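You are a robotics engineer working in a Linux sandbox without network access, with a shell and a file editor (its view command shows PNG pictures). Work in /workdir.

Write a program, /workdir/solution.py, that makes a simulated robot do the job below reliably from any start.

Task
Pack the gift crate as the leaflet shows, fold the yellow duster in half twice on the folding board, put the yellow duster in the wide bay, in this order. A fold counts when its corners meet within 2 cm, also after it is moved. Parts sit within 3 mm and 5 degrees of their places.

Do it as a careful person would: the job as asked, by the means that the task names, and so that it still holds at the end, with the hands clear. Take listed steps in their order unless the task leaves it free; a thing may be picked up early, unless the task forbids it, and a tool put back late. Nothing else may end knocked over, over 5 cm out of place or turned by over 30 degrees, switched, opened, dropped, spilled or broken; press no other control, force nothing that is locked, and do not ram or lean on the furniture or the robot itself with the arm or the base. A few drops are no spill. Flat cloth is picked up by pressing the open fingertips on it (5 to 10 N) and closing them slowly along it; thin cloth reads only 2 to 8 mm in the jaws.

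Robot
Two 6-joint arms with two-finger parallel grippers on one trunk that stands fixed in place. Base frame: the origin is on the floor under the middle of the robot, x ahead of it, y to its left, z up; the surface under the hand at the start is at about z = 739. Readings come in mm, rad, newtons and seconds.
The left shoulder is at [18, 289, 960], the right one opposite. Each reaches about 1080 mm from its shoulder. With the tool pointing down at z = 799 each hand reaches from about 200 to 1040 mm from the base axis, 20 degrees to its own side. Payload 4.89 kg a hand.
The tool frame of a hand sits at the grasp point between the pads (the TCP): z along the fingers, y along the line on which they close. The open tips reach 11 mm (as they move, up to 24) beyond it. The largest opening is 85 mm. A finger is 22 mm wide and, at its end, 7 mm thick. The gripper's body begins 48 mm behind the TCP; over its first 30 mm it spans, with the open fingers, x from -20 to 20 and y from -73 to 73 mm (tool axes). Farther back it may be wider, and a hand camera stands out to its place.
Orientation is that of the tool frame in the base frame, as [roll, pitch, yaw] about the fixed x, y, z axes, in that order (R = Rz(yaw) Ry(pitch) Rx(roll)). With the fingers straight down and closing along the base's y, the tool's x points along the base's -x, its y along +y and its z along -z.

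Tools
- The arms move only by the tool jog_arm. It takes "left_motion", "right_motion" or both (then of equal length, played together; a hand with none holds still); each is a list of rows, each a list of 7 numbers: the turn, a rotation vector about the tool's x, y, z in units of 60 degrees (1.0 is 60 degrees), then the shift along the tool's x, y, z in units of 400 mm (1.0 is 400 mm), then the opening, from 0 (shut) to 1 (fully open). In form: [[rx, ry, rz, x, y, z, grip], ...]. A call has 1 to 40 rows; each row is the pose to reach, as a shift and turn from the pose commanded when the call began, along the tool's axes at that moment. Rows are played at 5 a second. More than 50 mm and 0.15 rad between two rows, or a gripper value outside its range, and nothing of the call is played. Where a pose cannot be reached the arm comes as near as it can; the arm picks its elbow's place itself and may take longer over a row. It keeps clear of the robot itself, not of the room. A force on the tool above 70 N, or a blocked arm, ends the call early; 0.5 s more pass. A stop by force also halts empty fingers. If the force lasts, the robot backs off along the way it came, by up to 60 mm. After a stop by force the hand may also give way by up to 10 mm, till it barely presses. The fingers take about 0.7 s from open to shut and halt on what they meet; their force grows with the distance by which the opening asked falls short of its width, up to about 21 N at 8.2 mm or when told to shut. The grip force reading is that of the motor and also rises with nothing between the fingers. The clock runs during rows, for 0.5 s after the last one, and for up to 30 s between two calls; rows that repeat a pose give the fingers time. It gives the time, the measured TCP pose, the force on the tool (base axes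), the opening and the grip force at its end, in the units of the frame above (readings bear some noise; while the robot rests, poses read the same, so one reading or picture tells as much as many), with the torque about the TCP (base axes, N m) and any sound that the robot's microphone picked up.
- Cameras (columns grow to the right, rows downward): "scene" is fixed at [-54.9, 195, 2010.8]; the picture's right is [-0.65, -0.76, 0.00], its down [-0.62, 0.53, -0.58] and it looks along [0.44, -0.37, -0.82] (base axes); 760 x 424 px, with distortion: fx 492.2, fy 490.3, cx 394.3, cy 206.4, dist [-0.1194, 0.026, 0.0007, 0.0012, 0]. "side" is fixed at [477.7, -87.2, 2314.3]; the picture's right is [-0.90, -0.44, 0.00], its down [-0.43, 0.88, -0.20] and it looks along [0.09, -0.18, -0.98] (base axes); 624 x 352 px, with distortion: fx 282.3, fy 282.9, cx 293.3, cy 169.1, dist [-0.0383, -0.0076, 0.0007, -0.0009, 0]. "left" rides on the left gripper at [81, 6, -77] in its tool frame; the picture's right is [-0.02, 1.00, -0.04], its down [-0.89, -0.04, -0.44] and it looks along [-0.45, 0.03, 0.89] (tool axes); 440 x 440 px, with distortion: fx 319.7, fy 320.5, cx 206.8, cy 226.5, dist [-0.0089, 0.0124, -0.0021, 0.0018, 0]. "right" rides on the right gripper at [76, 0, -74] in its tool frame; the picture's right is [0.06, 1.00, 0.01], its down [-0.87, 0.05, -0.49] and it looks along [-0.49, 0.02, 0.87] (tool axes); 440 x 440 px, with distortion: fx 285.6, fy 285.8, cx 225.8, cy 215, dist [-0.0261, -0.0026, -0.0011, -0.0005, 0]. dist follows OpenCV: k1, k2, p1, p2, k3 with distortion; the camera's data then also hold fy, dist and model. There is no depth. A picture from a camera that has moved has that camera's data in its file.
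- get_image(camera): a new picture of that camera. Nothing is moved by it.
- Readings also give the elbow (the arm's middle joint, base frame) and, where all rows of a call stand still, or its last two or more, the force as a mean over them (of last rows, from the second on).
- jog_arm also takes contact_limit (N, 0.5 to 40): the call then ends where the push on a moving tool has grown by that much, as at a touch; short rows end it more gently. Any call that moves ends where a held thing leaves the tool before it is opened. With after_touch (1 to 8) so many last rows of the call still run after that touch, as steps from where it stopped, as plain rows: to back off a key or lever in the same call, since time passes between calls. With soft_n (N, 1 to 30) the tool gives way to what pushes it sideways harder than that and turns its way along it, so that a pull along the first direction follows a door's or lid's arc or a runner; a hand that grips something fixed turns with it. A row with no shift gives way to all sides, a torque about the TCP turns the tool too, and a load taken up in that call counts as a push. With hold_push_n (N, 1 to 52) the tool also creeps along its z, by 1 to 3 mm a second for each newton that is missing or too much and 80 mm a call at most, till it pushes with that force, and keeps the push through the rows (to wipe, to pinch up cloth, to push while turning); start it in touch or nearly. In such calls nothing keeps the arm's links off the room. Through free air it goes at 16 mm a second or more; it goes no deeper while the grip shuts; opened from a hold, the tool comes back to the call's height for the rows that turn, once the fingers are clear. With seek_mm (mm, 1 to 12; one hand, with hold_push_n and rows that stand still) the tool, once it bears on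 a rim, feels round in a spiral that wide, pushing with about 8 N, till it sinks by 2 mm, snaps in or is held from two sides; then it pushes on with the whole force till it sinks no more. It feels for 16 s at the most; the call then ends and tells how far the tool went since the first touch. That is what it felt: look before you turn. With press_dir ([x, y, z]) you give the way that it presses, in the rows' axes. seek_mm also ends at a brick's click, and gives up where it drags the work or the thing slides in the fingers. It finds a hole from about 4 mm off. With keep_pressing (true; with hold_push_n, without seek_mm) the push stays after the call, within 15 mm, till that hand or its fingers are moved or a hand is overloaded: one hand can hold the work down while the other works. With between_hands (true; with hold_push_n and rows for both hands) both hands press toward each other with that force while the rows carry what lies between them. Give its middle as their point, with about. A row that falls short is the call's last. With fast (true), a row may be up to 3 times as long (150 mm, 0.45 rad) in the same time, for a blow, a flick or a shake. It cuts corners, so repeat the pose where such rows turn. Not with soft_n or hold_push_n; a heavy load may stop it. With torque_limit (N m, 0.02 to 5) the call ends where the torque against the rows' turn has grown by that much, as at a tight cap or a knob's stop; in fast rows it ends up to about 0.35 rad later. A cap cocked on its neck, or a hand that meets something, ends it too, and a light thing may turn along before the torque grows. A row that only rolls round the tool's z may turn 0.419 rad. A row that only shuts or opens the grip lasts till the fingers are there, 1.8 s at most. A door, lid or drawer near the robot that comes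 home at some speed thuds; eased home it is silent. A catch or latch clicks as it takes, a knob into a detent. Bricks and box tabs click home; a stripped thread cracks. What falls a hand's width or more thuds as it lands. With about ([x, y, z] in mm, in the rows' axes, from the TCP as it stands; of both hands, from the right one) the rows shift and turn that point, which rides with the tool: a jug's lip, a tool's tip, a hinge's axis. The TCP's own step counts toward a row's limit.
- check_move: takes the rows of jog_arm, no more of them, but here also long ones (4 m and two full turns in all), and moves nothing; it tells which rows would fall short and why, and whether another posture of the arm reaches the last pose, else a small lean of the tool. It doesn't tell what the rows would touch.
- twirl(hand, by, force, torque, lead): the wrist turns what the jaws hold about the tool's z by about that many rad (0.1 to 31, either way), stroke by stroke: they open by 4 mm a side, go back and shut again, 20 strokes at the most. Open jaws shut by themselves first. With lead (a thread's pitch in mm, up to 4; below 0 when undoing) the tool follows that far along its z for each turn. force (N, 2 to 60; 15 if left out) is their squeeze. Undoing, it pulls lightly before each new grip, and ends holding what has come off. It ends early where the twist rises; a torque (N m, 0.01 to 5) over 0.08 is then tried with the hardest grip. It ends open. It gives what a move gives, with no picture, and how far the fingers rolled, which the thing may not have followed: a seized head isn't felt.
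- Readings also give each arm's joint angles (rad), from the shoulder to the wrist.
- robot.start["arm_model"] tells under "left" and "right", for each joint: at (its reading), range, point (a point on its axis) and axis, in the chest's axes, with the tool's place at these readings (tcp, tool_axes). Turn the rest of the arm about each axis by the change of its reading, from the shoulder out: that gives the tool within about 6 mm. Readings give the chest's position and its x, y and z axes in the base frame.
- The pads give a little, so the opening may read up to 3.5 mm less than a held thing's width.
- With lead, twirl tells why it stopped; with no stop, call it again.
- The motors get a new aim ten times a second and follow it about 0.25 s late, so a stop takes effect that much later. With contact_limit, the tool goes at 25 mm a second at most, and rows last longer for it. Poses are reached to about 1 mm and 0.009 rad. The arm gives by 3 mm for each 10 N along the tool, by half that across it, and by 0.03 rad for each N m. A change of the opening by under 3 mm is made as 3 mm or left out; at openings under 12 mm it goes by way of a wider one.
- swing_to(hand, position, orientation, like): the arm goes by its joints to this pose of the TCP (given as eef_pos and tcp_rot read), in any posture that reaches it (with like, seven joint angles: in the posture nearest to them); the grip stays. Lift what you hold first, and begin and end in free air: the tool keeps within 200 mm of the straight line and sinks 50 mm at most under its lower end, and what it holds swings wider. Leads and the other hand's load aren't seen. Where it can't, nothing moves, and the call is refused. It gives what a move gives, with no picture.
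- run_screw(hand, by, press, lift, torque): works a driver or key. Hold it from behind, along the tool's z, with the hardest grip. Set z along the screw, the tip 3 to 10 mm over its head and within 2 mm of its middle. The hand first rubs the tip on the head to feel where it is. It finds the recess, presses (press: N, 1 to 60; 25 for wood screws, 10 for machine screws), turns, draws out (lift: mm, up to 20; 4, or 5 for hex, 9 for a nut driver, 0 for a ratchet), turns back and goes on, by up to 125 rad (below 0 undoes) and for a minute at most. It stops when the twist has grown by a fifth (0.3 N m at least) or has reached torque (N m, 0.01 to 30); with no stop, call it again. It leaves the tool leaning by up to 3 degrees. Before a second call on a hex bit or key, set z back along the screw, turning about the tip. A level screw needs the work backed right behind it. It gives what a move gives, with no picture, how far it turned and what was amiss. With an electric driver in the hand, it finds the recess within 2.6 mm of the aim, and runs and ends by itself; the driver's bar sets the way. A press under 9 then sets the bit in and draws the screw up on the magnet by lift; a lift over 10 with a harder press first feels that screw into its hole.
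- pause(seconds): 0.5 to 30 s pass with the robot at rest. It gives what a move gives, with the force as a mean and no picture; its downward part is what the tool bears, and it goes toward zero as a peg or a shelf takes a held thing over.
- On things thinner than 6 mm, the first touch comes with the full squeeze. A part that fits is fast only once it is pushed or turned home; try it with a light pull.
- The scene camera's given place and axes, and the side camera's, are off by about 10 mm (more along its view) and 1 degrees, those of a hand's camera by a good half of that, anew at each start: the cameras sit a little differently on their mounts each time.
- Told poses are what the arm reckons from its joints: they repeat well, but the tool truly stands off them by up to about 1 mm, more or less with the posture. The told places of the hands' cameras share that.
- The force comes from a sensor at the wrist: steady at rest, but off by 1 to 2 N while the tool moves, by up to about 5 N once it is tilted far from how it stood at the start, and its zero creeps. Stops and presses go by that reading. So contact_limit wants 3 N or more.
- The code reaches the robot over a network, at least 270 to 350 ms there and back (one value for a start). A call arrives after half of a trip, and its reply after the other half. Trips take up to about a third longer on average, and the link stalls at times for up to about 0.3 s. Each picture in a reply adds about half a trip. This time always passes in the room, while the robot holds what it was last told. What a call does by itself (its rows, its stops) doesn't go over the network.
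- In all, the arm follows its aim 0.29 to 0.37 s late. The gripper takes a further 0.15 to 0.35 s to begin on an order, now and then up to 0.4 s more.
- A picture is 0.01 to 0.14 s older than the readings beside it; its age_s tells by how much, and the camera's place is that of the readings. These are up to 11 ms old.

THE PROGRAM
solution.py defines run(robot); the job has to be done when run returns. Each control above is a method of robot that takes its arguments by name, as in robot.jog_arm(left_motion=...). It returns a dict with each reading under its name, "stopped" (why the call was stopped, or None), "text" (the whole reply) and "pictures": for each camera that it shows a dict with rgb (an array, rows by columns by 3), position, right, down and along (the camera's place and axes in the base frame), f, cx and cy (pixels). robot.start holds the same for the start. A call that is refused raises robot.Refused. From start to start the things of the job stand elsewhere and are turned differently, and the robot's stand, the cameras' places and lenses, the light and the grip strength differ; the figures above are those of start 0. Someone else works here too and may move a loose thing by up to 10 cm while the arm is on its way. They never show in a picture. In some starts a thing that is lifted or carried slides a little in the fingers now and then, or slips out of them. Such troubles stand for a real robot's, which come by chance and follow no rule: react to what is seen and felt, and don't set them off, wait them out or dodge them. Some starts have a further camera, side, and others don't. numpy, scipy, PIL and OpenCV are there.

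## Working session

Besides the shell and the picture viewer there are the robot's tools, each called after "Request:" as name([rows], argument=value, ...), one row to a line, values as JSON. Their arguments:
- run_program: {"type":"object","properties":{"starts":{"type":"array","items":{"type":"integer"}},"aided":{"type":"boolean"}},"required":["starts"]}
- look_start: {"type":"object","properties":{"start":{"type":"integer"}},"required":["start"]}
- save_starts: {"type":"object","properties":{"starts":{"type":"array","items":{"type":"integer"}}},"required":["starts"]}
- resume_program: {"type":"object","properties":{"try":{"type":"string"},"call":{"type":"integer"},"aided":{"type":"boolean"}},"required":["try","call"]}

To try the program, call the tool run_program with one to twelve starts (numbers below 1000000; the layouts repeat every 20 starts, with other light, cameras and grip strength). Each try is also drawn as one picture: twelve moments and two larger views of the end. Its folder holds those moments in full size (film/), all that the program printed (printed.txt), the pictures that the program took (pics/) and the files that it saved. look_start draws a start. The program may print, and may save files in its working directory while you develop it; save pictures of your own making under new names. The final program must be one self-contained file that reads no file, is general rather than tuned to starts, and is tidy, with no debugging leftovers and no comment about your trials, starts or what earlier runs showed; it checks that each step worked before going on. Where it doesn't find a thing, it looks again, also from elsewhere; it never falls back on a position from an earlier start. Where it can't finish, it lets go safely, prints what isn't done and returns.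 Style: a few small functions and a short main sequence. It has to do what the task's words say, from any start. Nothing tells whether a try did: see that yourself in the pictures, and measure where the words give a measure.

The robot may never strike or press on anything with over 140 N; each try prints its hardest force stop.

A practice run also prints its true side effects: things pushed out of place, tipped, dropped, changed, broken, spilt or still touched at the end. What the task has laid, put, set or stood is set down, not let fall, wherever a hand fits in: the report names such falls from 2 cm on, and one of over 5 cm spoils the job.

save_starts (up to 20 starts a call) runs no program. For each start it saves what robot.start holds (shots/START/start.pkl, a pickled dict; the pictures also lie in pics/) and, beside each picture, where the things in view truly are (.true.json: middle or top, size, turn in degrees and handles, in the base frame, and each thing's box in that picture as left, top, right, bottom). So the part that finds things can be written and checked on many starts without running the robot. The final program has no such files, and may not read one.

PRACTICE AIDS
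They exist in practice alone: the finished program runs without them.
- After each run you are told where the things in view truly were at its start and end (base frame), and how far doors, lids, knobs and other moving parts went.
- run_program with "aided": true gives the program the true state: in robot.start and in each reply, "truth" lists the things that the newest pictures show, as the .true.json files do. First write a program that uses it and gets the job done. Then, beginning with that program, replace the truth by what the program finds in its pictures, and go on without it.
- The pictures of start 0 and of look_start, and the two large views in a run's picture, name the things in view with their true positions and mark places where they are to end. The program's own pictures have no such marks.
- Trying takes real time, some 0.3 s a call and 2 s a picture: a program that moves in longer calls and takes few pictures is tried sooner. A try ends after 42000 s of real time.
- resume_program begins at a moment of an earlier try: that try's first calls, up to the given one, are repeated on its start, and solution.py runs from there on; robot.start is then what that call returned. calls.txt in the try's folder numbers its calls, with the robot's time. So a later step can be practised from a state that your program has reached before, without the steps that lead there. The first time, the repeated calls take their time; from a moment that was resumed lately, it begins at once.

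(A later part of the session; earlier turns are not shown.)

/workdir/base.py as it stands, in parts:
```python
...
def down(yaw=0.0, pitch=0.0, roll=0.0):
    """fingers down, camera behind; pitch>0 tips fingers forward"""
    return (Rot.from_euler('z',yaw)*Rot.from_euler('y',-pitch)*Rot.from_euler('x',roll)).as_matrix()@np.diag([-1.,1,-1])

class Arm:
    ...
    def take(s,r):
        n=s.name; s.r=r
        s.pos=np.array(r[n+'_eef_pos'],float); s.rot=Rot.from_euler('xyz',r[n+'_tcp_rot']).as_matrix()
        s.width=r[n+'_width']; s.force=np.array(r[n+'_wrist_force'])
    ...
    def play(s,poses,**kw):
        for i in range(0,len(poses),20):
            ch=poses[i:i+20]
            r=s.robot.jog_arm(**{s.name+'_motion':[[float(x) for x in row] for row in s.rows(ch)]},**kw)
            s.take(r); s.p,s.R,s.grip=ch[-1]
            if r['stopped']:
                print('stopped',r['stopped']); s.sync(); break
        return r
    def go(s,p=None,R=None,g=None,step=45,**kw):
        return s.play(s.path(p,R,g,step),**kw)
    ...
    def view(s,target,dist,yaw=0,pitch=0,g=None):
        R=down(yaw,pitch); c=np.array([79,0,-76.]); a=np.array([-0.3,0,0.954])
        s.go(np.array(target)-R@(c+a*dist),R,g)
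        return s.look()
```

Request:
run_program(starts=[3], aided=true)

```text
start 3: the program ran to its end; ended at 39 s after 28 calls; force stops 0; side effects: none; picture: runs/002_start3/film.png
truly, at the start (base frame, mm): long pale divider middle [584.0, -97.0, 767.0], turned -84.0 degrees; short dark divider middle [616.0, -94.0, 767.0], turned -84.0 degrees; long pale divider middle [712.0, -84.0, 767.0], turned -84.0 degrees; short dark divider middle [648.0, -90.0, 767.0], turned -84.0 degrees; name board middle [680.0, -87.0, 767.0], turned -84.0 degrees; feed bottle middle [511.0, -72.0, 785.0], turned -146.0 degrees; twine spool middle [452.0, -74.0, 774.0], turned -22.0 degrees; oil bottle middle [380.0, -57.0, 785.0], turned 131.0 degrees; seedling pot middle [538.0, -181.0, 773.0], turned 64.0 degrees; wax jar middle [444.0, -208.0, 773.0], turned 36.0 degrees; seedling pot middle [389.0, -124.0, 773.0], turned 104.0 degrees; yellow duster middle [515.0, 427.0, 766.0], its own corners [[591.0, 508.0, 758.0], [596.0, 433.0, 765.0], [417.0, 363.0, 749.0], [501.0, 491.0, 772.0]], 31% lying open; folding board top [493.0, 406.0, 749.0], turned -84.0 degrees; wide bay top [455.0, 139.0, 749.0], turned -94.0 degrees; leaflet middle [857.0, 157.0, 883.0], turned -76.0 degrees; gift crate middle [510.0, 136.0, 766.0], turned -94.0 degrees
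truly, at the end (base frame, mm): long pale divider middle [584.0, -97.0, 767.0], turned -84.0 degrees; short dark divider middle [616.0, -94.0, 767.0], turned -84.0 degrees; long pale divider middle [712.0, -84.0, 767.0], turned -84.0 degrees; short dark divider middle [648.0, -90.0, 767.0], turned -84.0 degrees; name board middle [680.0, -87.0, 767.0], turned -84.0 degrees; feed bottle middle [511.0, -72.0, 785.0], turned -146.0 degrees; twine spool middle [452.0, -74.0, 774.0], turned -22.0 degrees; oil bottle middle [380.0, -57.0, 785.0], turned 131.0 degrees; seedling pot middle [538.0, -181.0, 773.0], turned 64.0 degrees; wax jar middle [444.0, -208.0, 773.0], turned 36.0 degrees; seedling pot middle [389.0, -124.0, 773.0], turned 104.0 degrees; yellow duster middle [515.0, 427.0, 766.0], its own corners [[591.0, 508.0, 758.0], [596.0, 433.0, 765.0], [417.0, 363.0, 749.0], [501.0, 491.0, 772.0]], 31% lying open; folding board top [493.0, 406.0, 749.0], turned -84.0 degrees; wide bay top [455.0, 139.0, 749.0], turned -94.0 degrees; gift crate middle [510.0, 136.0, 766.0], turned -94.0 degrees; leaflet middle [857.0, 157.0, 883.0], turned -76.0 degrees
top': [455.0, 139.0, 749.0], 'size': [152.0, 153.0], 'yaw': -94.0}, {'name': 'leaflet', 'centre': [857.0, 157.0, 883.0], 'size': [441.0, 202.0, 278.0], 'yaw': -76.0, 'tilt': 0, 'foot_top_z': [744.0, 1022.0]}, {'name': 'gift crate', 'centre': [510.0, 136.0, 766.0], 'size': [167.0, 287.0, 44.0], 'yaw': -94.0, 'tilt': 0, 'foot_top_z': [744.0, 788.0]}]
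t: 1.9
left_eef_pos: [499.3, 449.9, 1049.7]
left_tcp_rot: [-3.14, 0.003, 3.142]
left_wrist_force: [-0.2, -0.5, 0.3]
left_torque: [0.1, 0.0, 0.0]
left_width: 85.3
left_grip_force: 0.0
left_joint angles: [-0.379, -0.148, 0.0, 1.948, 1.801, 1.567, -0.379]
left_elbow: [3.9, 390.1, 1380.0]
right_eef_pos: [574.3, -203.2, 1050.1]
right_tcp_rot: [3.142, 0.0, 3.141]
right_wrist_force: [0.1, 0.3, -0.4]
right_torque: [-0.06, 0.01, 0.0]
right_width: 85.3
right_grip_force: 0.0
right_joint angles: [0.157, 0.141, 0.0, 1.656, 1.799, 1.571, 0.157]
right_elbow: [118.1, -404.0, 1380.9]
left joints allow a turn about the tool's z of: [2.618, -3.316]
chest position: [-0.0, 0.1, 959.9]
chest axes: [[1.0, 0.0001, 0.0], [-0.0001, 1.0, 0.0], [0.0, 0.0, 1.0]] dict_keys(['stopped', 'text', 't', 'left_eef_pos', 'left_tcp_rot', 'left_wrist_force', 'left_torque', 'left_width', 'left_grip_force', 'left_joint angles', 'left_elbow', 'right_eef_pos', 'right_tcp_rot', 'right_wrist_force', 'right_torque', 'right_width', 'right_grip_force', 'right_joint angles', 'right_elbow', "left joints allow a turn about the tool's z of", 'chest position', 'chest axes', 'truth', 'pictures']) dict_keys([])
[ 708.19101762  119.89775362 1067.15836249] [ 707.8  120.8 1067.5]
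[776.32489606 239.94680039 994.03058817] [775.5 239.8 994.8]
[824.70927518  45.88765513 994.03058817] [825.   46.5 993.7]
[560.93718002 136.         964.23134846] [560.4 136.5 964.3]
[605.   136.   855.72] [604.9 136.2 856.8]
[491.89343848 136.         844.22819862] [491.8 136.  844.9]
[504.16999639 102.93640651 890.25230993] [504.  102.7 890.6]
stopped stopped in row 11 (right hand): the arm was blocked (forearm on something outside); the commanded pose is now the measured one
[650.2 -34.  893.6] [650.2 -34.  893.6]
[618.70327151 -90.         882.07388092] [618.2 -90.1 882.4]
[649.38826826 -91.05955046 886.35524542] [648.8 -91.  886.2]
[ 501.09655643 -130.          954.23082348] [ 500.7 -129.5  954.2]
[ 404.26244722 -130.          916.12952428] [ 404.5 -130.1  916.5]
[561.33562104 420.         924.23003603] [560.7 419.9 923.7]
dict_keys(['stopped', 'text', 'taken', 'truth', 'pictures']) taken
```

View /workdir/runs/002_start3/film.png

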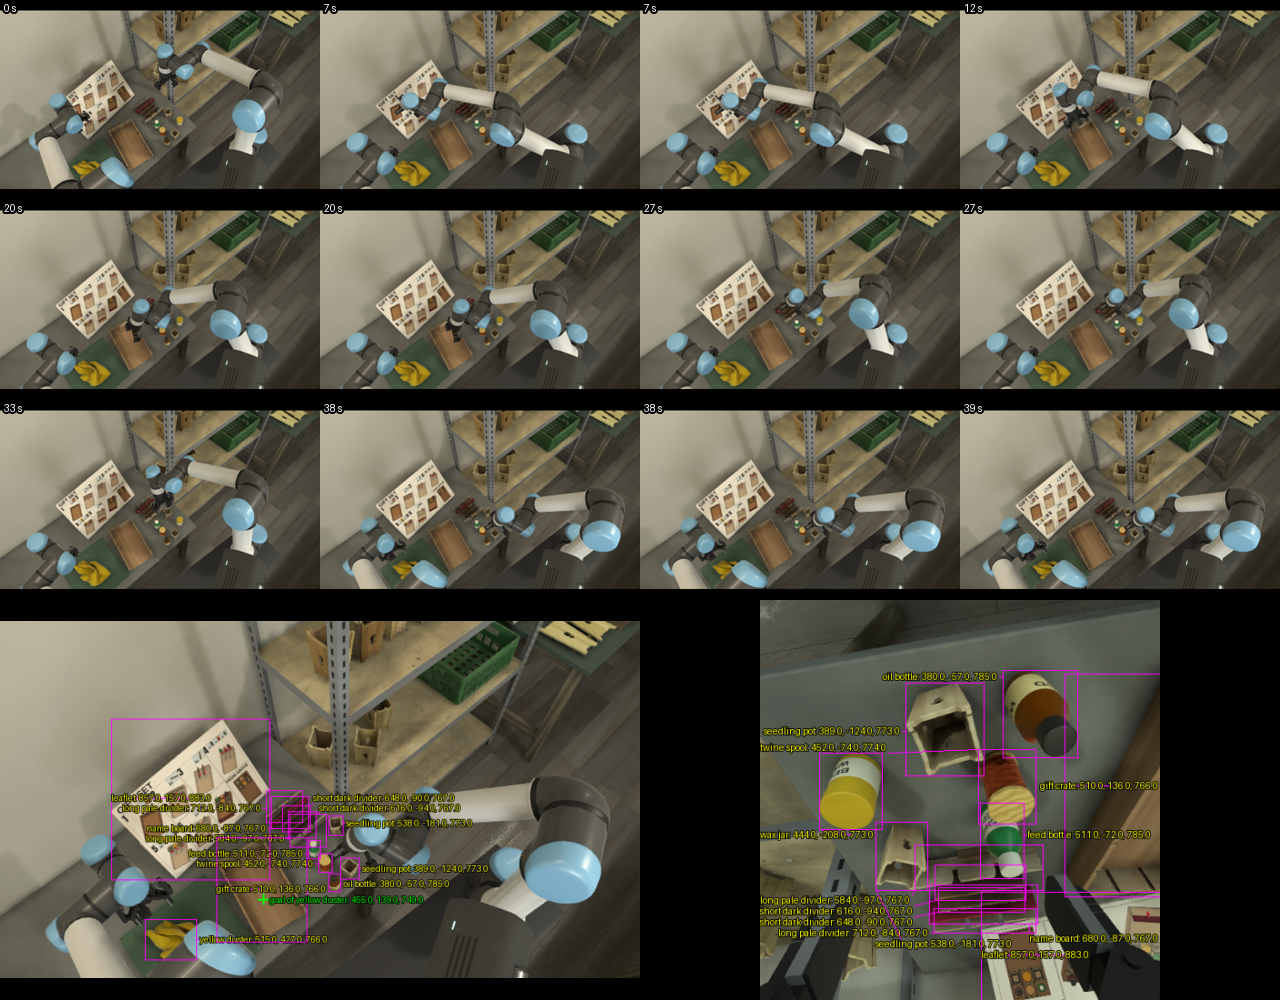

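```bash
cd /workdir; ls runs runs/002_start3 runs/002_start3/pics runs/002_start3/film; head -30 runs/002_start3/calls.txt | cut -c1-150; cat > mont.py <<'E'
import sys,cv2,numpy as np
# mont.py out cols scale [-r] files
out,cols,sc=sys.argv[1],int(sys.argv[2]),float(sys.argv[3]); fs=sys.argv[4:]
rot=fs[0]=='-r'
if rot: fs=fs[1:]
ims=[]
for f in fs:
    im=cv2.imread(f)
    if rot: im=im[::-1,::-1]
    im=cv2.resize(im,None,fx=sc,fy=sc,interpolation=cv2.INTER_CUBIC if sc>1 else cv2.INTER_AREA)
    p=f.split('/'); cv2.putText(im,(p[-3][-7:]+' ' if len(p)>2 else '')+p[-1][:-4],(2,11),0,0.4,(0,255,255),1)
    ims.append(im)
h=max(i.shape[0] for i in ims); w=max(i.shape[1] for i in ims)
M=np.zeros((h*((len(ims)+cols-1)//cols),w*cols,3),np.uint8)
for k,i in enumerate(ims): M[k//cols*h:k//cols*h+i.shape[0],k%cols*w:k%cols*w+i.shape[1]]=i
cv2.imwrite(out,M)
E
```

```text
runs:
002_start3

runs/002_start3:
calls.txt
film
film.png
pics
printed.txt
solution.py

runs/002_start3/film:
00_0s.png
01_7s.png
02_7s.png
03_12s.png
04_20s.png
05_20s.png
06_27s.png
07_27s.png
08_33s.png
09_38s.png
10_38s.png
11_39s.png

runs/002_start3/pics:
000_left.json
000_left.png
000_right.json
000_right.png
000_scene.json
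000_scene.png
000_side.json
000_side.png
003_right.json
003_right.png
006_right.json
006_right.png
008_right.json
008_right.png
011_right.json
011_right.png
013_right.json
013_right.png
015_right.json
015_right.png
018_right.json
018_right.png
020_right.json
020_right.png
023_right.json
023_right.png
025_right.json
025_right.png
028_right.json
028_right.png
030_right.json
030_right.png
032_left.json
032_left.png
034_left.json
034_left.png
1 1.9 s jog_arm
2 4.5 s jog_arm
3 4.8 s get_image
4 6.8 s jog_arm
5 7.1 s get_image
6 9.2 s jog_arm
7 9.6 s get_image
8 12.2 s jog_arm
9 12.5 s get_image
10 14.3 s jog_arm
11 14.6 s get_image
12 16.4 s jog_arm
13 16.7 s get_image
14 20.0 s jog_arm
15 20.4 s get_image
16 24.2 s jog_arm
17 24.6 s get_image
18 26.7 s jog_arm
19 27.0 s get_image
20 29.8 s jog_arm
21 30.1 s get_image
22 33.1 s jog_arm
23 33.4 s get_image
24 35.6 s jog_arm
25 35.9 s get_image
26 37.8 s jog_arm
27 38.2 s get_image
28 38.7 s get_image
```

```bash
cd /workdir; P=runs/002_start3/pics; python3 mont.py v/a.png 2 1.8 -r $P/006_right.png $P/008_right.png;  python3 mont.py v/b.png 3 1.2 -r $P/0{03,11,13,15,18,20}_right.png; python3 mont.py v/c.png 3 1.2 -r $P/0{23,25,28,30}_right.png $P/032_left.png
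```

```text
(no output)
```

View /workdir/v/a.png

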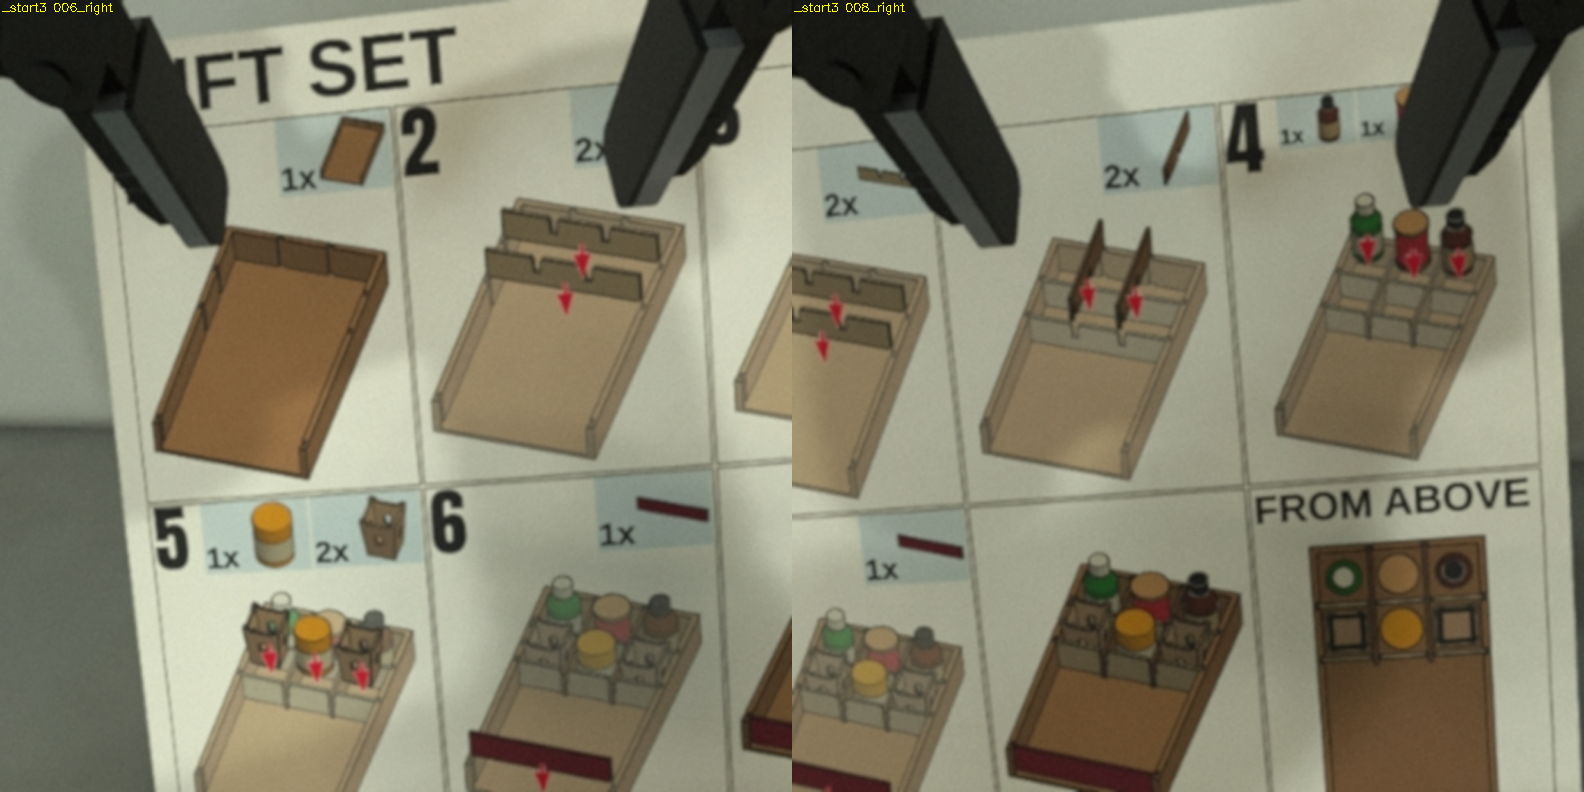

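View /workdir/v/b.png

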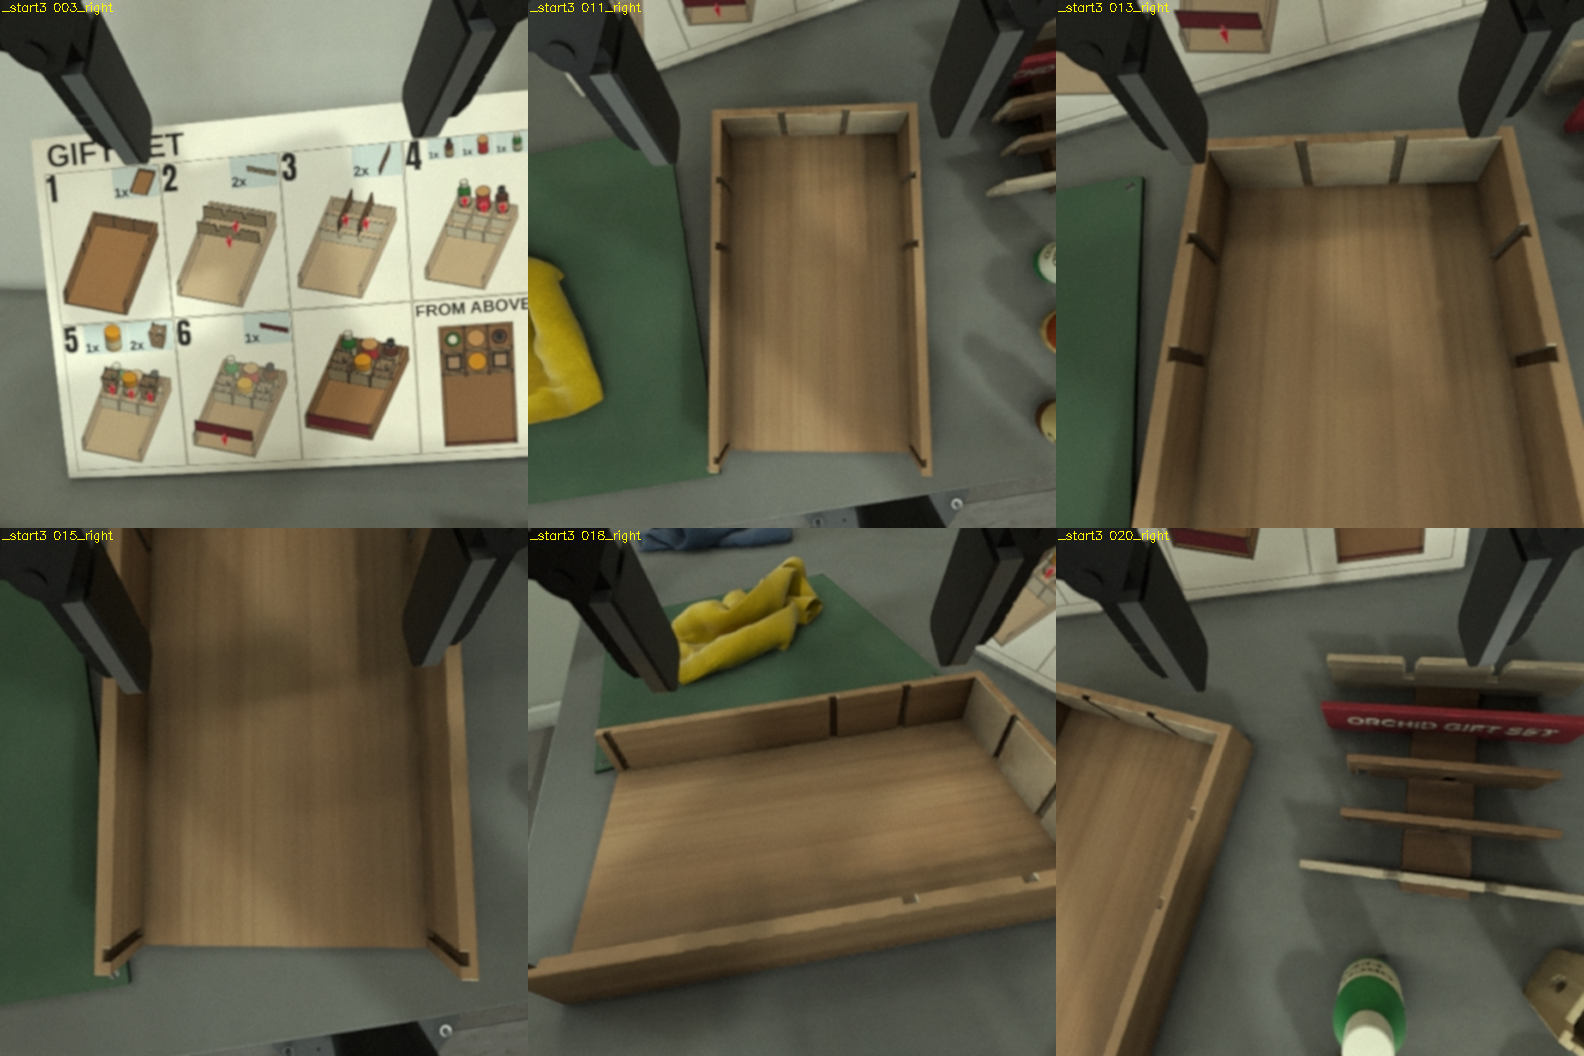

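View /workdir/v/c.png

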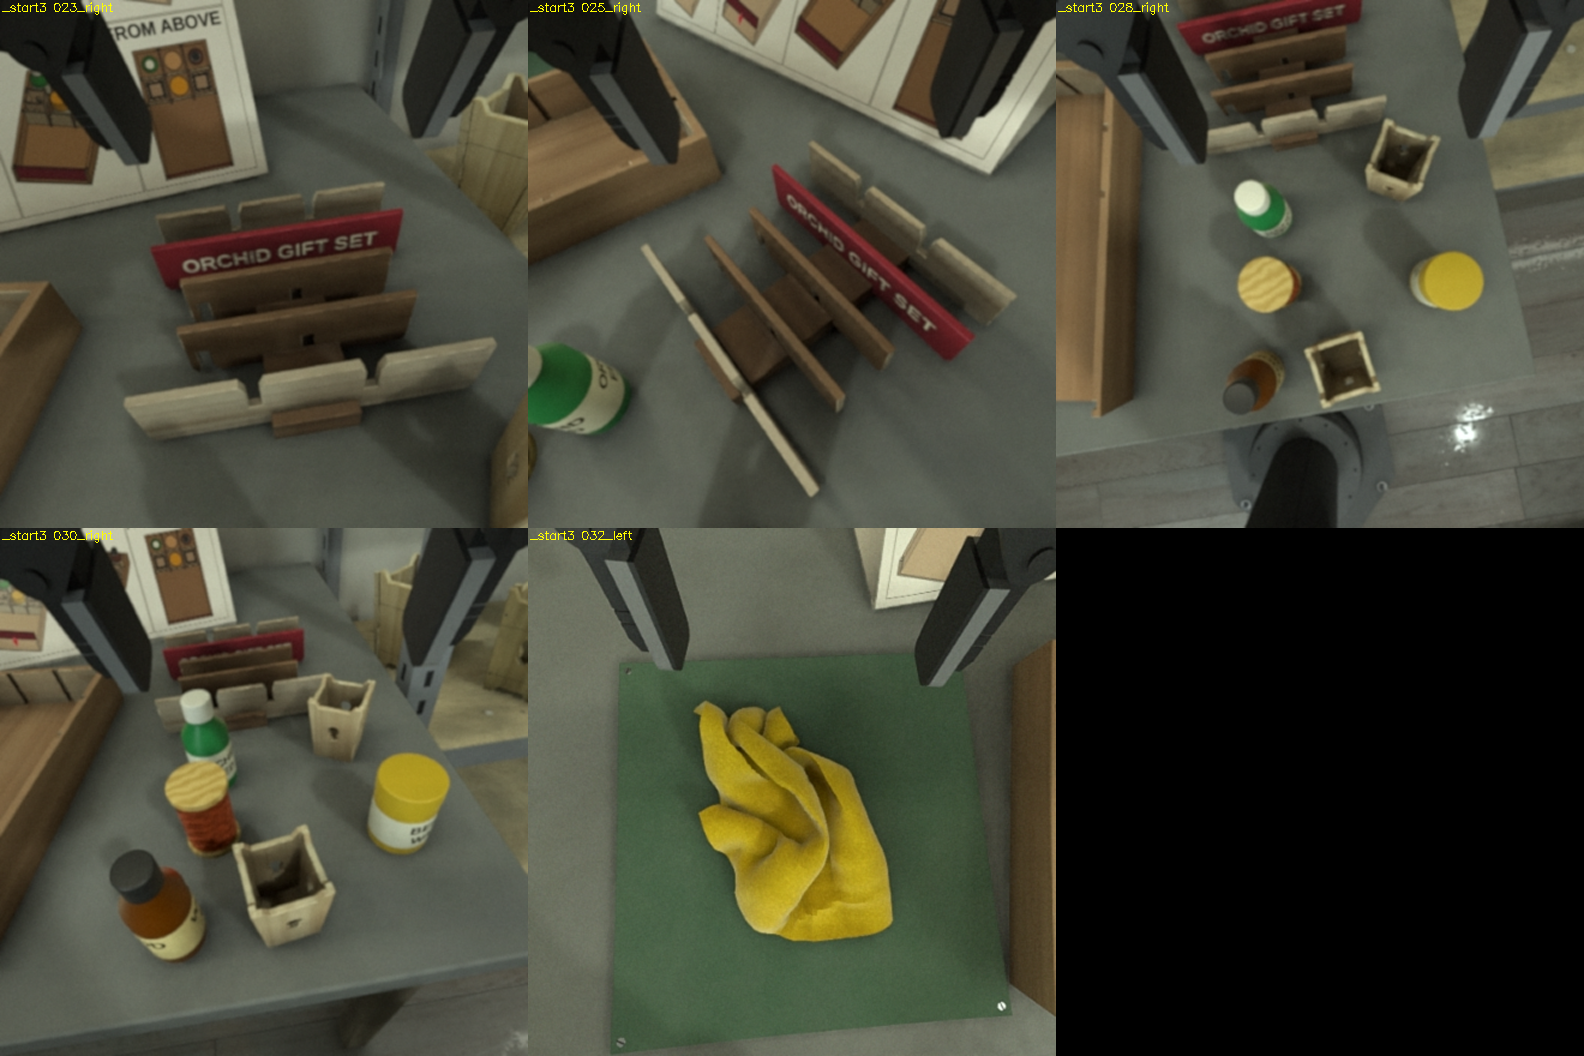

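```bash
cd /workdir; cat > summ.py <<'E'
import json,pickle,glob,numpy as np
np.set_printoptions(precision=0,suppress=True,linewidth=200)
for s in range(20):
    d=pickle.load(open(f'shots/{s}/start.pkl','rb'))
    T={}
    for f in glob.glob(f'shots/{s}/pics/*.true.json'):
        for t in json.load(open(f))['things']: T[(t['name'],tuple(t.get('centre',t.get('top'))))]=t
    T=list(T.values())
    g=lambda n:[t for t in T if n in t['name']]
    b=g('folding')[0]; a=np.radians(b['yaw']+90); R=np.array([[np.cos(a),np.sin(a)],[-np.sin(a),np.cos(a)]])
    c=g('crate')[0]
    o=np.array(c['centre'][:2])
    f=lambda p:tuple(int(v) for v in R@(np.array(p[:2])-o))
    rack=sorted(g('divider')+g('name'),key=lambda t:f(t['centre']))
    goods=np.array([f(t['centre']) for t in g('bottle')+g('spool')+g('jar')+g('seedl')])
    print(s,'ty',b['yaw']+90,'cr',o,c['yaw']-b['yaw'],c['size'][0],'z',c['foot_top_z'][0],'bd',f(b['top']),'rack',f(rack[2]['centre']),' '.join(t['name'][0]+str(int(t['yaw']-b['yaw'])) for t in rack),'goods',goods.min(0),goods.max(0),'wp',[f(t['centre']) for t in g('wooden')],'lf',[(f(t['centre']),t['yaw']-b['yaw']) for t in g('leaflet')],'L',f(d['left_eef_pos']),'R',f(d['right_eef_pos']), 'side' in d['pictures'], set(t['name'] for t in T)-{'wooden pot','leaflet','gift crate','wide bay','folding board','yellow duster','seedling pot','wax jar','oil bottle','feed bottle','twine spool','name board','short dark divider','long pale divider'} or '')
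E
python3 summ.py; python3 mont.py v/a.png 8 0.44 -r $(for s in $(seq 0 19); do echo shots/$s/pics/000_left.png shots/$s/pics/000_right.png; done)
```

```text
0 ty -6.0 cr [634. -38.] -11.0 176.0 z 739.0 bd (17, 288) rack (117, -229) n0 s0 s-2 l0 l-1 goods [-126 -335] [ 119 -146] wp [] lf [] L (-103, 151) R (-132, -279) True 
1 ty -6.0 cr [646. -96.] 0.0 184.0 z 732.0 bd (6, 273) rack (111, -233) l180 s0 s0 n181 l0 goods [-168 -354] [  82 -141] wp [] lf [] L (-125, 217) R (-112, -316) True 
2 ty 13.0 cr [524. 248.] -6.0 171.0 z 740.0 bd (0, 275) rack (107, -242) n3 s1 s0 l0 l0 goods [-144 -360] [ -20 -181] wp [(249, -537)] lf [] L (-15, 228) R (-33, -298) True 
3 ty 6.0 cr [510. 136.] -10.0 167.0 z 744.0 bd (11, 270) rack (113, -239) l0 s0 s0 n0 l0 goods [-149 -335] [  -5 -178] wp [] lf [((347, -15), 8.0)] L (182, 168) R (28, -344) True 
4 ty -5.0 cr [563. -40.] -13.0 181.0 z 734.0 bd (14, 291) rack (120, -218) n0 s0 s0 l0 l0 goods [-140 -332] [   2 -125] wp [(262, -522)] lf [] L (-32, 166) R (82, -312) True 
5 ty 10.0 cr [588. 195.] 0.0 186.0 z 734.0 bd (19, 270) rack (125, -238) n0 s0 s0 l0 l0 goods [-139 -362] [  93 -164] wp [(267, -542)] lf [] L (38, 274) R (-25, -252) True 
6 ty -8.0 cr [ 590. -121.] -1.0 193.0 z 746.0 bd (8, 307) rack (108, -202) n0 s0 s0 l0 l0 goods [-150 -329] [ 104 -141] wp [(246, -508)] lf [] L (-65, 203) R (-8, -351) True 
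7 ty -12.0 cr [ 633. -112.] -1.0 181.0 z 741.0 bd (13, 267) rack (118, -241) n0 s0 l180 s0 l180 goods [-128 -366] [ 100 -150] wp [(260, -545)] lf [] L (-124, 191) R (-21, -401) True 
8 ty 14.0 cr [589. 204.] -6.0 194.0 z 742.0 bd (-1, 279) rack (105, -230) n0 s0 s0 l0 l0 goods [-170 -346] [ -33 -142] wp [] lf [] L (114, 248) R (-118, -304) True 
9 ty 14.0 cr [622. 218.] 3.0 176.0 z 735.0 bd (1, 260) rack (102, -250) n2 s0 s0 l0 l0 goods [-154 -322] [  -9 -169] wp [] lf [] L (-5, 175) R (-131, -258) True Traceback (most recent call last):
  File "/workdir/summ.py", line 10, in <module>
    b=g('folding')[0]; a=np.radians(b['yaw']+90); R=np.array([[np.cos(a),np.sin(a)],[-np.sin(a),np.cos(a)]])
      ~~~~~~~~~~~~^^^
IndexError: list index out of range
```

View /workdir/v/a.png

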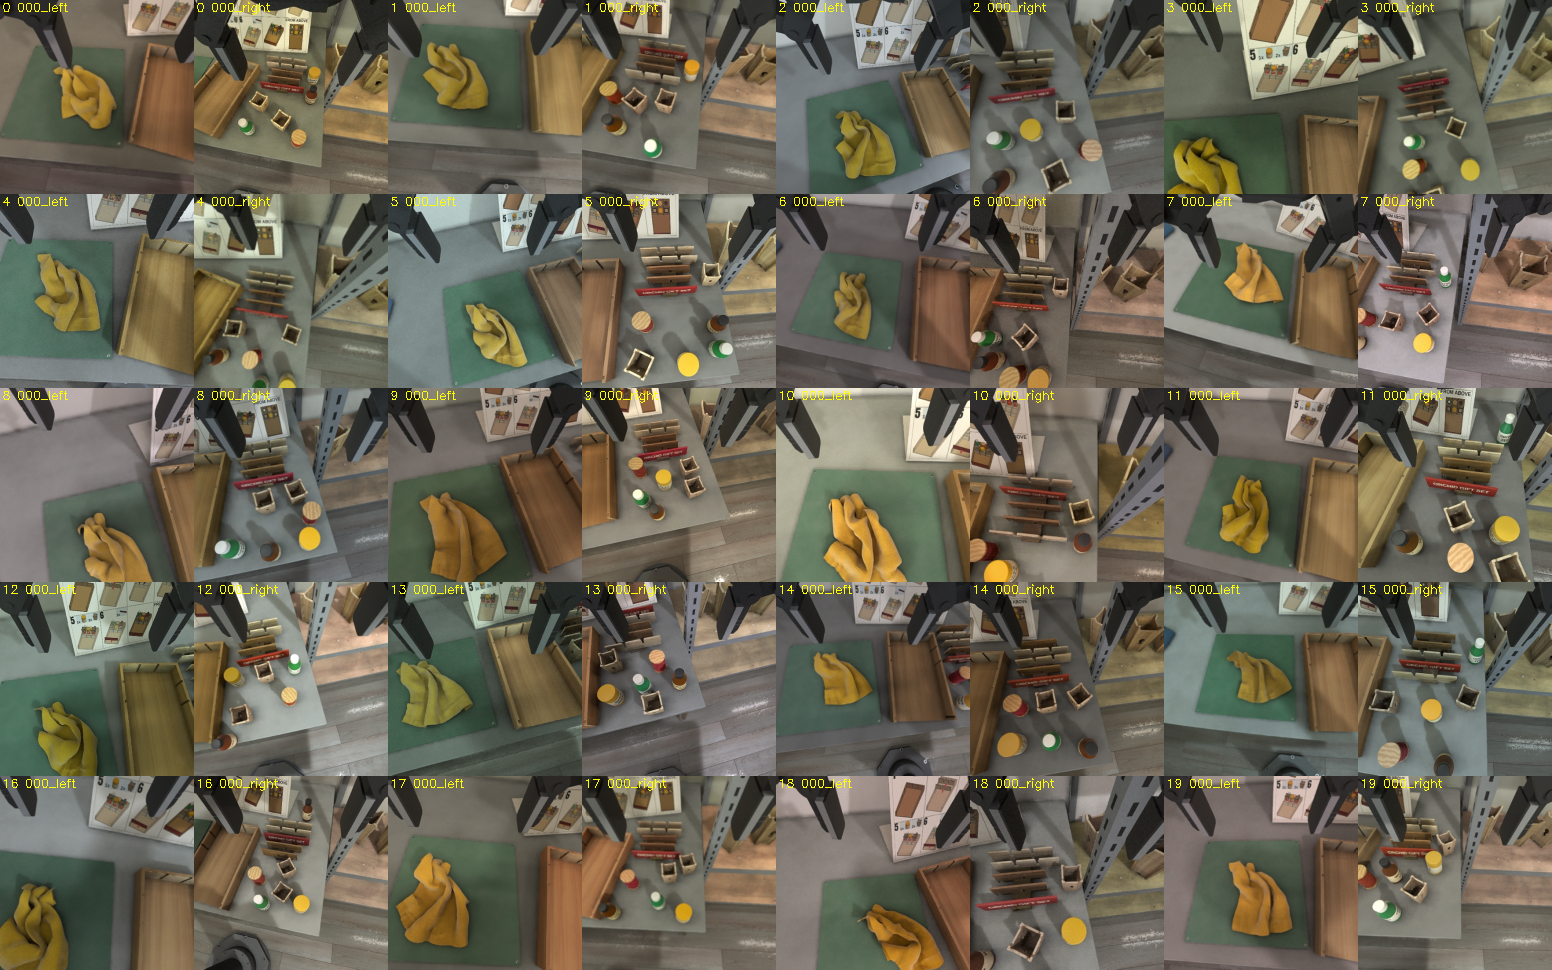

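```bash
cd /workdir; sed -i "s/    b=g('folding')\[0\];/    if s<10 or not g('folding') or not g('crate'): continue\n    b=g('folding')[0];/" summ.py; python3 summ.py; python3 - <<'E'
import json,glob,pickle,numpy as np
from scipy.spatial.transform import Rotation as Rot
for s in range(20):
    d=pickle.load(open(f'shots/{s}/start.pkl','rb'))
    o=[]
    for h in('left','right'):
        p=d['pictures'][h]; R=Rot.from_euler('xyz',d[h+'_tcp_rot']).as_matrix()
        o+=[p['f'],np.round(R.T@(p['position']-d[h+'_eef_pos'])),np.round(R.T@p['along'],2),round(d[h+'_eef_pos'][2])]
    print(s,*o,np.round(d['pictures']['scene']['position']))
E
```

```text
11 ty -13.0 cr [ 540. -128.] -3.0 190.0 z 732.0 bd (-1, 269) rack (103, -239) n-2 s0 s0 l0 l-1 goods [-135 -344] [ 241 -152] wp [] lf [] L (-25, 187) R (-53, -248) True 
12 ty 8.0 cr [595. 164.] -8.0 180.0 z 737.0 bd (22, 291) rack (127, -217) n2 s0 s0 l-1 l0 goods [-169 -324] [   7 -101] wp [] lf [((360, 12), 7.0)] L (12, 158) R (-98, -303) True 
14 ty 6.0 cr [616. 130.] -6.0 187.0 z 750.0 bd (10, 296) rack (111, -230) n0 s0 l181 l-2 s180 goods [-152 -317] [ -32 -148] wp [(249, -519)] lf [] L (-55, 169) R (-45, -282) True 
15 ty -5.0 cr [594. -67.] 3.0 183.0 z 745.0 bd (18, 286) rack (123, -223) l0 n180 l180 s180 s180 goods [-143 -352] [ 140 -138] wp [(265, -527)] lf [] L (-69, 200) R (-8, -295) True 
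16 ty -7.0 cr [ 518. -134.] -4.0 182.0 z 731.0 bd (27, 298) rack (127, -212) s179 s0 n180 l0 l0 goods [-119 -306] [ 266 -150] wp [] lf [((365, 5), -6.0)] L (116, 202) R (-94, -282) True 
17 ty -3.0 cr [ 620. -121.] -9.0 175.0 z 745.0 bd (24, 304) rack (127, -209) n0 s0 s2 l0 l0 goods [-141 -310] [  19 -100] wp [] lf [] L (22, 269) R (-136, -288) True 
18 ty 12.0 cr [615. 134.] 10.0 194.0 z 744.0 bd (-5, 285) rack (98, -223) n0 s0 s0 l0 l0 goods [-182 -354] [  70 -149] wp [(239, -528)] lf [] L (52, 263) R (-7, -333) True 
19 ty -1.0 cr [648. -41.] -8.0 180.0 z 730.0 bd (26, 281) rack (130, -227) n0 s0 s0 l-1 l0 goods [-125 -342] [  95 -125] wp [] lf [] L (-11, 230) R (-103, -359) True 
0 319.7 [ 81.   8. -77.] [-0.45  0.03  0.89] 1032 285.6 [ 77.  -0. -75.] [-0.49  0.02  0.87] 1077 [ -55.  195. 2011.]
1 294.3 [ 80.  -1. -74.] [-0.35 -0.03  0.94] 983 284.9 [ 84.  -2. -78.] [-0.47 -0.03  0.88] 1019 [ -601. -2248.  1946.]
2 267.6 [ 84.   6. -79.] [-0.46 -0.04  0.89] 1053 290.0 [ 79.  -5. -78.] [-0.43 -0.02  0.9 ] 997 [  212. -1339.  1883.]
3 257.5 [ 84.   2. -76.] [-0.42 -0.04  0.91] 992 299.1 [ 80.   5. -79.] [-0.38  0.04  0.93] 1050 [ -38.  208. 2123.]
4 310.2 [ 78.  -2. -78.] [-0.36 -0.03  0.93] 1003 270.6 [ 82.  -2. -78.] [-0.36  0.01  0.93] 1079 [ -230. -1967.  1862.]
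5 268.8 [ 78.  -1. -76.] [-0.41  0.02  0.91] 1081 302.5 [ 76.  -4. -74.] [-0.4  -0.01  0.92] 1033 [  322. -1722.  2089.]
6 285.0 [ 85.  -4. -78.] [-0.42  0.04  0.9 ] 1076 260.2 [ 77.   2. -75.] [-0.47  0.01  0.88] 1059 [ -548. -1356.  1686.]
7 276.2 [ 78.   5. -75.] [-0.5  -0.05  0.86] 1002 286.1 [ 86.  -2. -77.] [-0.46 -0.01  0.89] 1053 [  56.  402. 1843.]
8 298.3 [ 81.  -0. -79.] [-0.35  0.05  0.93] 1071 304.1 [ 83.  -6. -77.] [-0.47  0.06  0.88] 1056 [ 103.  380. 2073.]
9 313.8 [ 83.  -5. -76.] [-0.45 -0.    0.89] 1021 259.8 [ 79.   1. -76.] [-0.4   0.    0.91] 1012 [ -89.  630. 2229.]
10 336.6 [ 81.   4. -79.] [-0.47  0.04  0.88] 991 326.6 [ 79.   5. -79.] [-0.46 -0.02  0.89] 1037 [-112.  416. 1922.]
11 302.3 [ 76.   4. -75.] [-0.39  0.05  0.92] 1075 308.7 [ 79.   4. -78.] [-0.5  -0.04  0.86] 977 [ 135.  184. 2094.]
12 317.3 [ 78.   6. -74.] [-0.5   0.01  0.87] 1057 312.5 [ 76.   2. -75.] [-0.35 -0.    0.94] 1084 [   67. -1413.  1778.]
13 294.5 [ 82.  -2. -79.] [-0.5   0.05  0.86] 1006 299.9 [ 86.  -6. -77.] [-0.39  0.    0.92] 1032 [  362. -1543.  1622.]
14 251.9 [ 77.   0. -73.] [-0.36 -0.05  0.93] 1045 281.1 [ 87.   2. -79.] [-0.45 -0.01  0.9 ] 1027 [ -125. -1382.  1719.]
15 271.7 [ 84.   1. -77.] [-0.36  0.06  0.93] 1063 296.4 [ 78.   4. -74.] [-0.43 -0.03  0.9 ] 1020 [ 223.  187. 2131.]
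16 319.5 [ 78.   5. -74.] [-0.35 -0.06  0.93] 1009 298.6 [ 80.  -5. -77.] [-0.38  0.05  0.92] 1084 [ -358. -1430.  1886.]
17 296.0 [ 77.   3. -75.] [-0.41 -0.06  0.91] 1012 317.5 [ 82.   4. -78.] [-0.44  0.01  0.9 ] 1095 [ -10.   45. 2084.]
18 280.9 [ 83.   1. -74.] [-0.41  0.04  0.91] 1072 289.1 [ 78.   3. -79.] [-0.5   0.04  0.87] 1005 [-155.  167. 1982.]
19 303.6 [ 85.   1. -78.] [-0.42  0.07  0.9 ] 1028 280.7 [ 83.   4. -74.] [-0.47 -0.02  0.88] 998 [  21.  335. 1884.]
```

```bash
cd /workdir; cat > tools.py <<'E'
import json,glob,pickle,numpy as np,cv2
np.set_printoptions(precision=2,suppress=True,linewidth=200)
class Pic:
    def __init__(s,d):
        s.d=d; s.rgb=np.asarray(d['rgb']); s.c=np.array(d['position'],float)
        R=np.array([d['right'],d['down'],d['along']],float); u,_,v=np.linalg.svd(R); s.R=u@v
        s.K=np.array([[d['f'],0,d['cx']],[0,d.get('fy',d['f']),d['cy']],[0,0,1.]]); s.dist=np.array(d.get('dist',np.zeros(5)),float)
    def proj(s,P):
        q=(np.asarray(P,float)-s.c)@s.R.T; z=np.maximum(q[...,2],1e-3); x=np.clip(q[...,0]/z,-1.5,1.5); y=np.clip(q[...,1]/z,-1.5,1.5)
        k1,k2,p1,p2,k3=s.dist; r=x*x+y*y; f=1+k1*r+k2*r*r
        return np.stack([s.K[0,0]*(x*f+2*p1*x*y+p2*(r+2*x*x))+s.K[0,2], s.K[1,1]*(y*f+p1*(r+2*y*y)+2*p2*x*y)+s.K[1,2]],-1)
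    def ray(s,uv):
        uv=np.asarray(uv,float); n=cv2.undistortPoints(uv.reshape(-1,1,2),s.K,s.dist).reshape(uv.shape)
        return np.concatenate([n,np.ones(n.shape[:-1]+(1,))],-1)@s.R
    def at(s,uv,z):
        r=s.ray(uv); return s.c+r*((z-s.c[2])/r[...,2:3])
    def sample(s,P):
        uv=s.proj(P).astype(np.float32); return cv2.remap(s.rgb,uv[...,0],uv[...,1],cv2.INTER_CUBIC)
def loadd(f):
    d=json.load(open(f[:-4]+'.json')); d['rgb']=cv2.imread(f)[...,::-1].copy(); return d
def load(f): return Pic(loadd(f))
def truth(s):
    T={}
    for f in glob.glob(f'shots/{s}/pics/*.true.json'):
        for t in json.load(open(f))['things']: T[(t['name'],tuple(t.get('centre',t.get('top'))))]=t
    return list(T.values())
def get(T,n): return [t for t in T if n in t['name']]
def grid(o,a,xr,yr,z,res=1):
    x,y=np.meshgrid(np.arange(xr[1],xr[0],-res),np.arange(yr[1],yr[0],-res),indexing='ij')
    return np.stack([o[0]+x*np.cos(a)-y*np.sin(a),o[1]+x*np.sin(a)+y*np.cos(a),np.full(x.shape,float(z))],-1)
def save(f,im): cv2.imwrite(f,np.ascontiguousarray(im[...,::-1]) if im.ndim==3 else im)
def tile(ims,cols):
    h=max(i.shape[0] for i in ims); w=max(i.shape[1] for i in ims)
    M=np.zeros((h*((len(ims)+cols-1)//cols),w*cols,3),np.uint8)
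    for k,i in enumerate(ims): M[k//cols*h:k//cols*h+i.shape[0],k%cols*w:k%cols*w+i.shape[1]]=i if i.ndim==3 else i[...,None]
    return M
E
python3 - <<'E'
from tools import *
ims=[]
for s in (2,4,5,6,7,14,15,18):
    T=truth(s); b=get(T,'folding')[0]; a=np.radians(b['yaw']+90); c=get(T,'crate')[0]
    p=load(f'shots/{s}/pics/000_right.png')
    im=p.sample(grid(b['top'],a,(-300,500),(-1000,-300),c['foot_top_z'][0],2))
    for k in range(0,400,50): im[k,::3]=(255,0,255); im[::3,min(k,349)]=(255,0,255)
    q=np.array([[np.cos(a),np.sin(a)],[-np.sin(a),np.cos(a)]])@(p.c[:2]-b['top'][:2])
    cv2.circle(im,(int((-300-q[1])/2),int((500-q[0])/2)),3,(0,255,255),-1)
    ims.append(im)
save('v/a.png',tile(ims,4))
E
```

```text
(no output)
```

View /workdir/v/a.png

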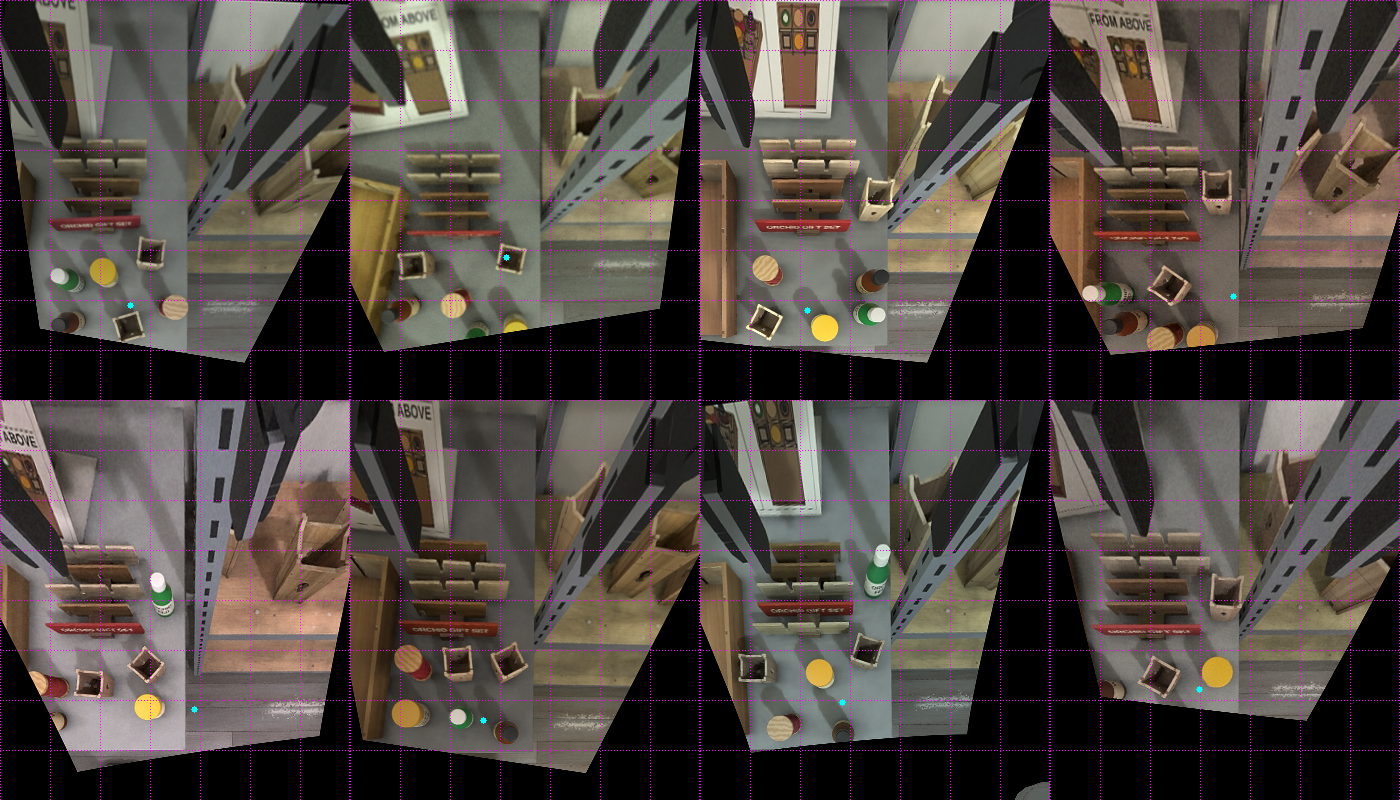

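```bash
cd /workdir
cat > ex2.py <<'E'
def T(r,n): return [t for t in r['truth'] if n in t['name']]
def run(robot):
    np.set_printoptions(precision=1,suppress=True)
    L=Arm(robot,'left'); R=Arm(robot,'right')
    b=T(robot.start,'folding')[0]; o=np.array(b['top']); a=np.radians(b['yaw']+90); B=Rot.from_euler('z',a).as_matrix()
    W=lambda x,y,z:o+B@np.array([x,y,z])
    for g in (1,.8,.6,.4,.2,0):
        L.go(W(-130,120,40),down(a),g); L.go(W(-130,120,32))
        L.go(W(-130,120,0),step=2,contact_limit=4); print(g,L.width,L.pos-o,L.force)
        r=robot.pause(seconds=0.5); L.take(r); print(L.pos-o,L.force)
        L.go(W(-130,120,40))
    def look():
        L.view(W(0,0,0),330,a,np.radians(-17),g=1)
        d=T(robot.pause(seconds=0.5),'duster')[0]; C=np.array(d['own_corners']); print('open',d['lies_open'],((C-o)@B).round().tolist()); return C,np.array(d['centre'])
    L.go(W(-130,120,120))
    def pinch(p,yaw,w=40):
        yaw=(yaw-a+np.pi/2)%np.pi-np.pi/2+a
        L.go([p[0],p[1],o[2]+100],down(yaw),w/85); L.go([p[0],p[1],o[2]+45])
        L.go([p[0],p[1],o[2]+15],step=3,contact_limit=5); print('touch',L.pos[2]-o[2],L.force)
        L.play([(L.p,L.R,g) for g in np.linspace(w/85,0,10)]+[(L.p,L.R,0)]*2); print('shut',L.pos[2]-o[2],L.force,L.width)
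    tg=[(120,120),(120,-120),(-120,-120),(-120,120)]
    for k in (3,1,2,0,3,1):
        C,m=look(); d=m-C[k]; d[2]=0; d/=np.linalg.norm(d)
        pinch(C[k]+d*12,np.arctan2(d[1],d[0])+np.pi/2)
        L.go(L.p+[0,0,50],step=15); print(L.width,L.force)
        L.go(W(*tg[k],45),step=15); print(L.width,L.force); L.look()
        L.go(W(*tg[k],30),step=15); L.go(g=.5); L.go(L.p+[0,0,100])
    look()
E
cat base.py ex2.py > solution.py
```

```text
(no output)
```

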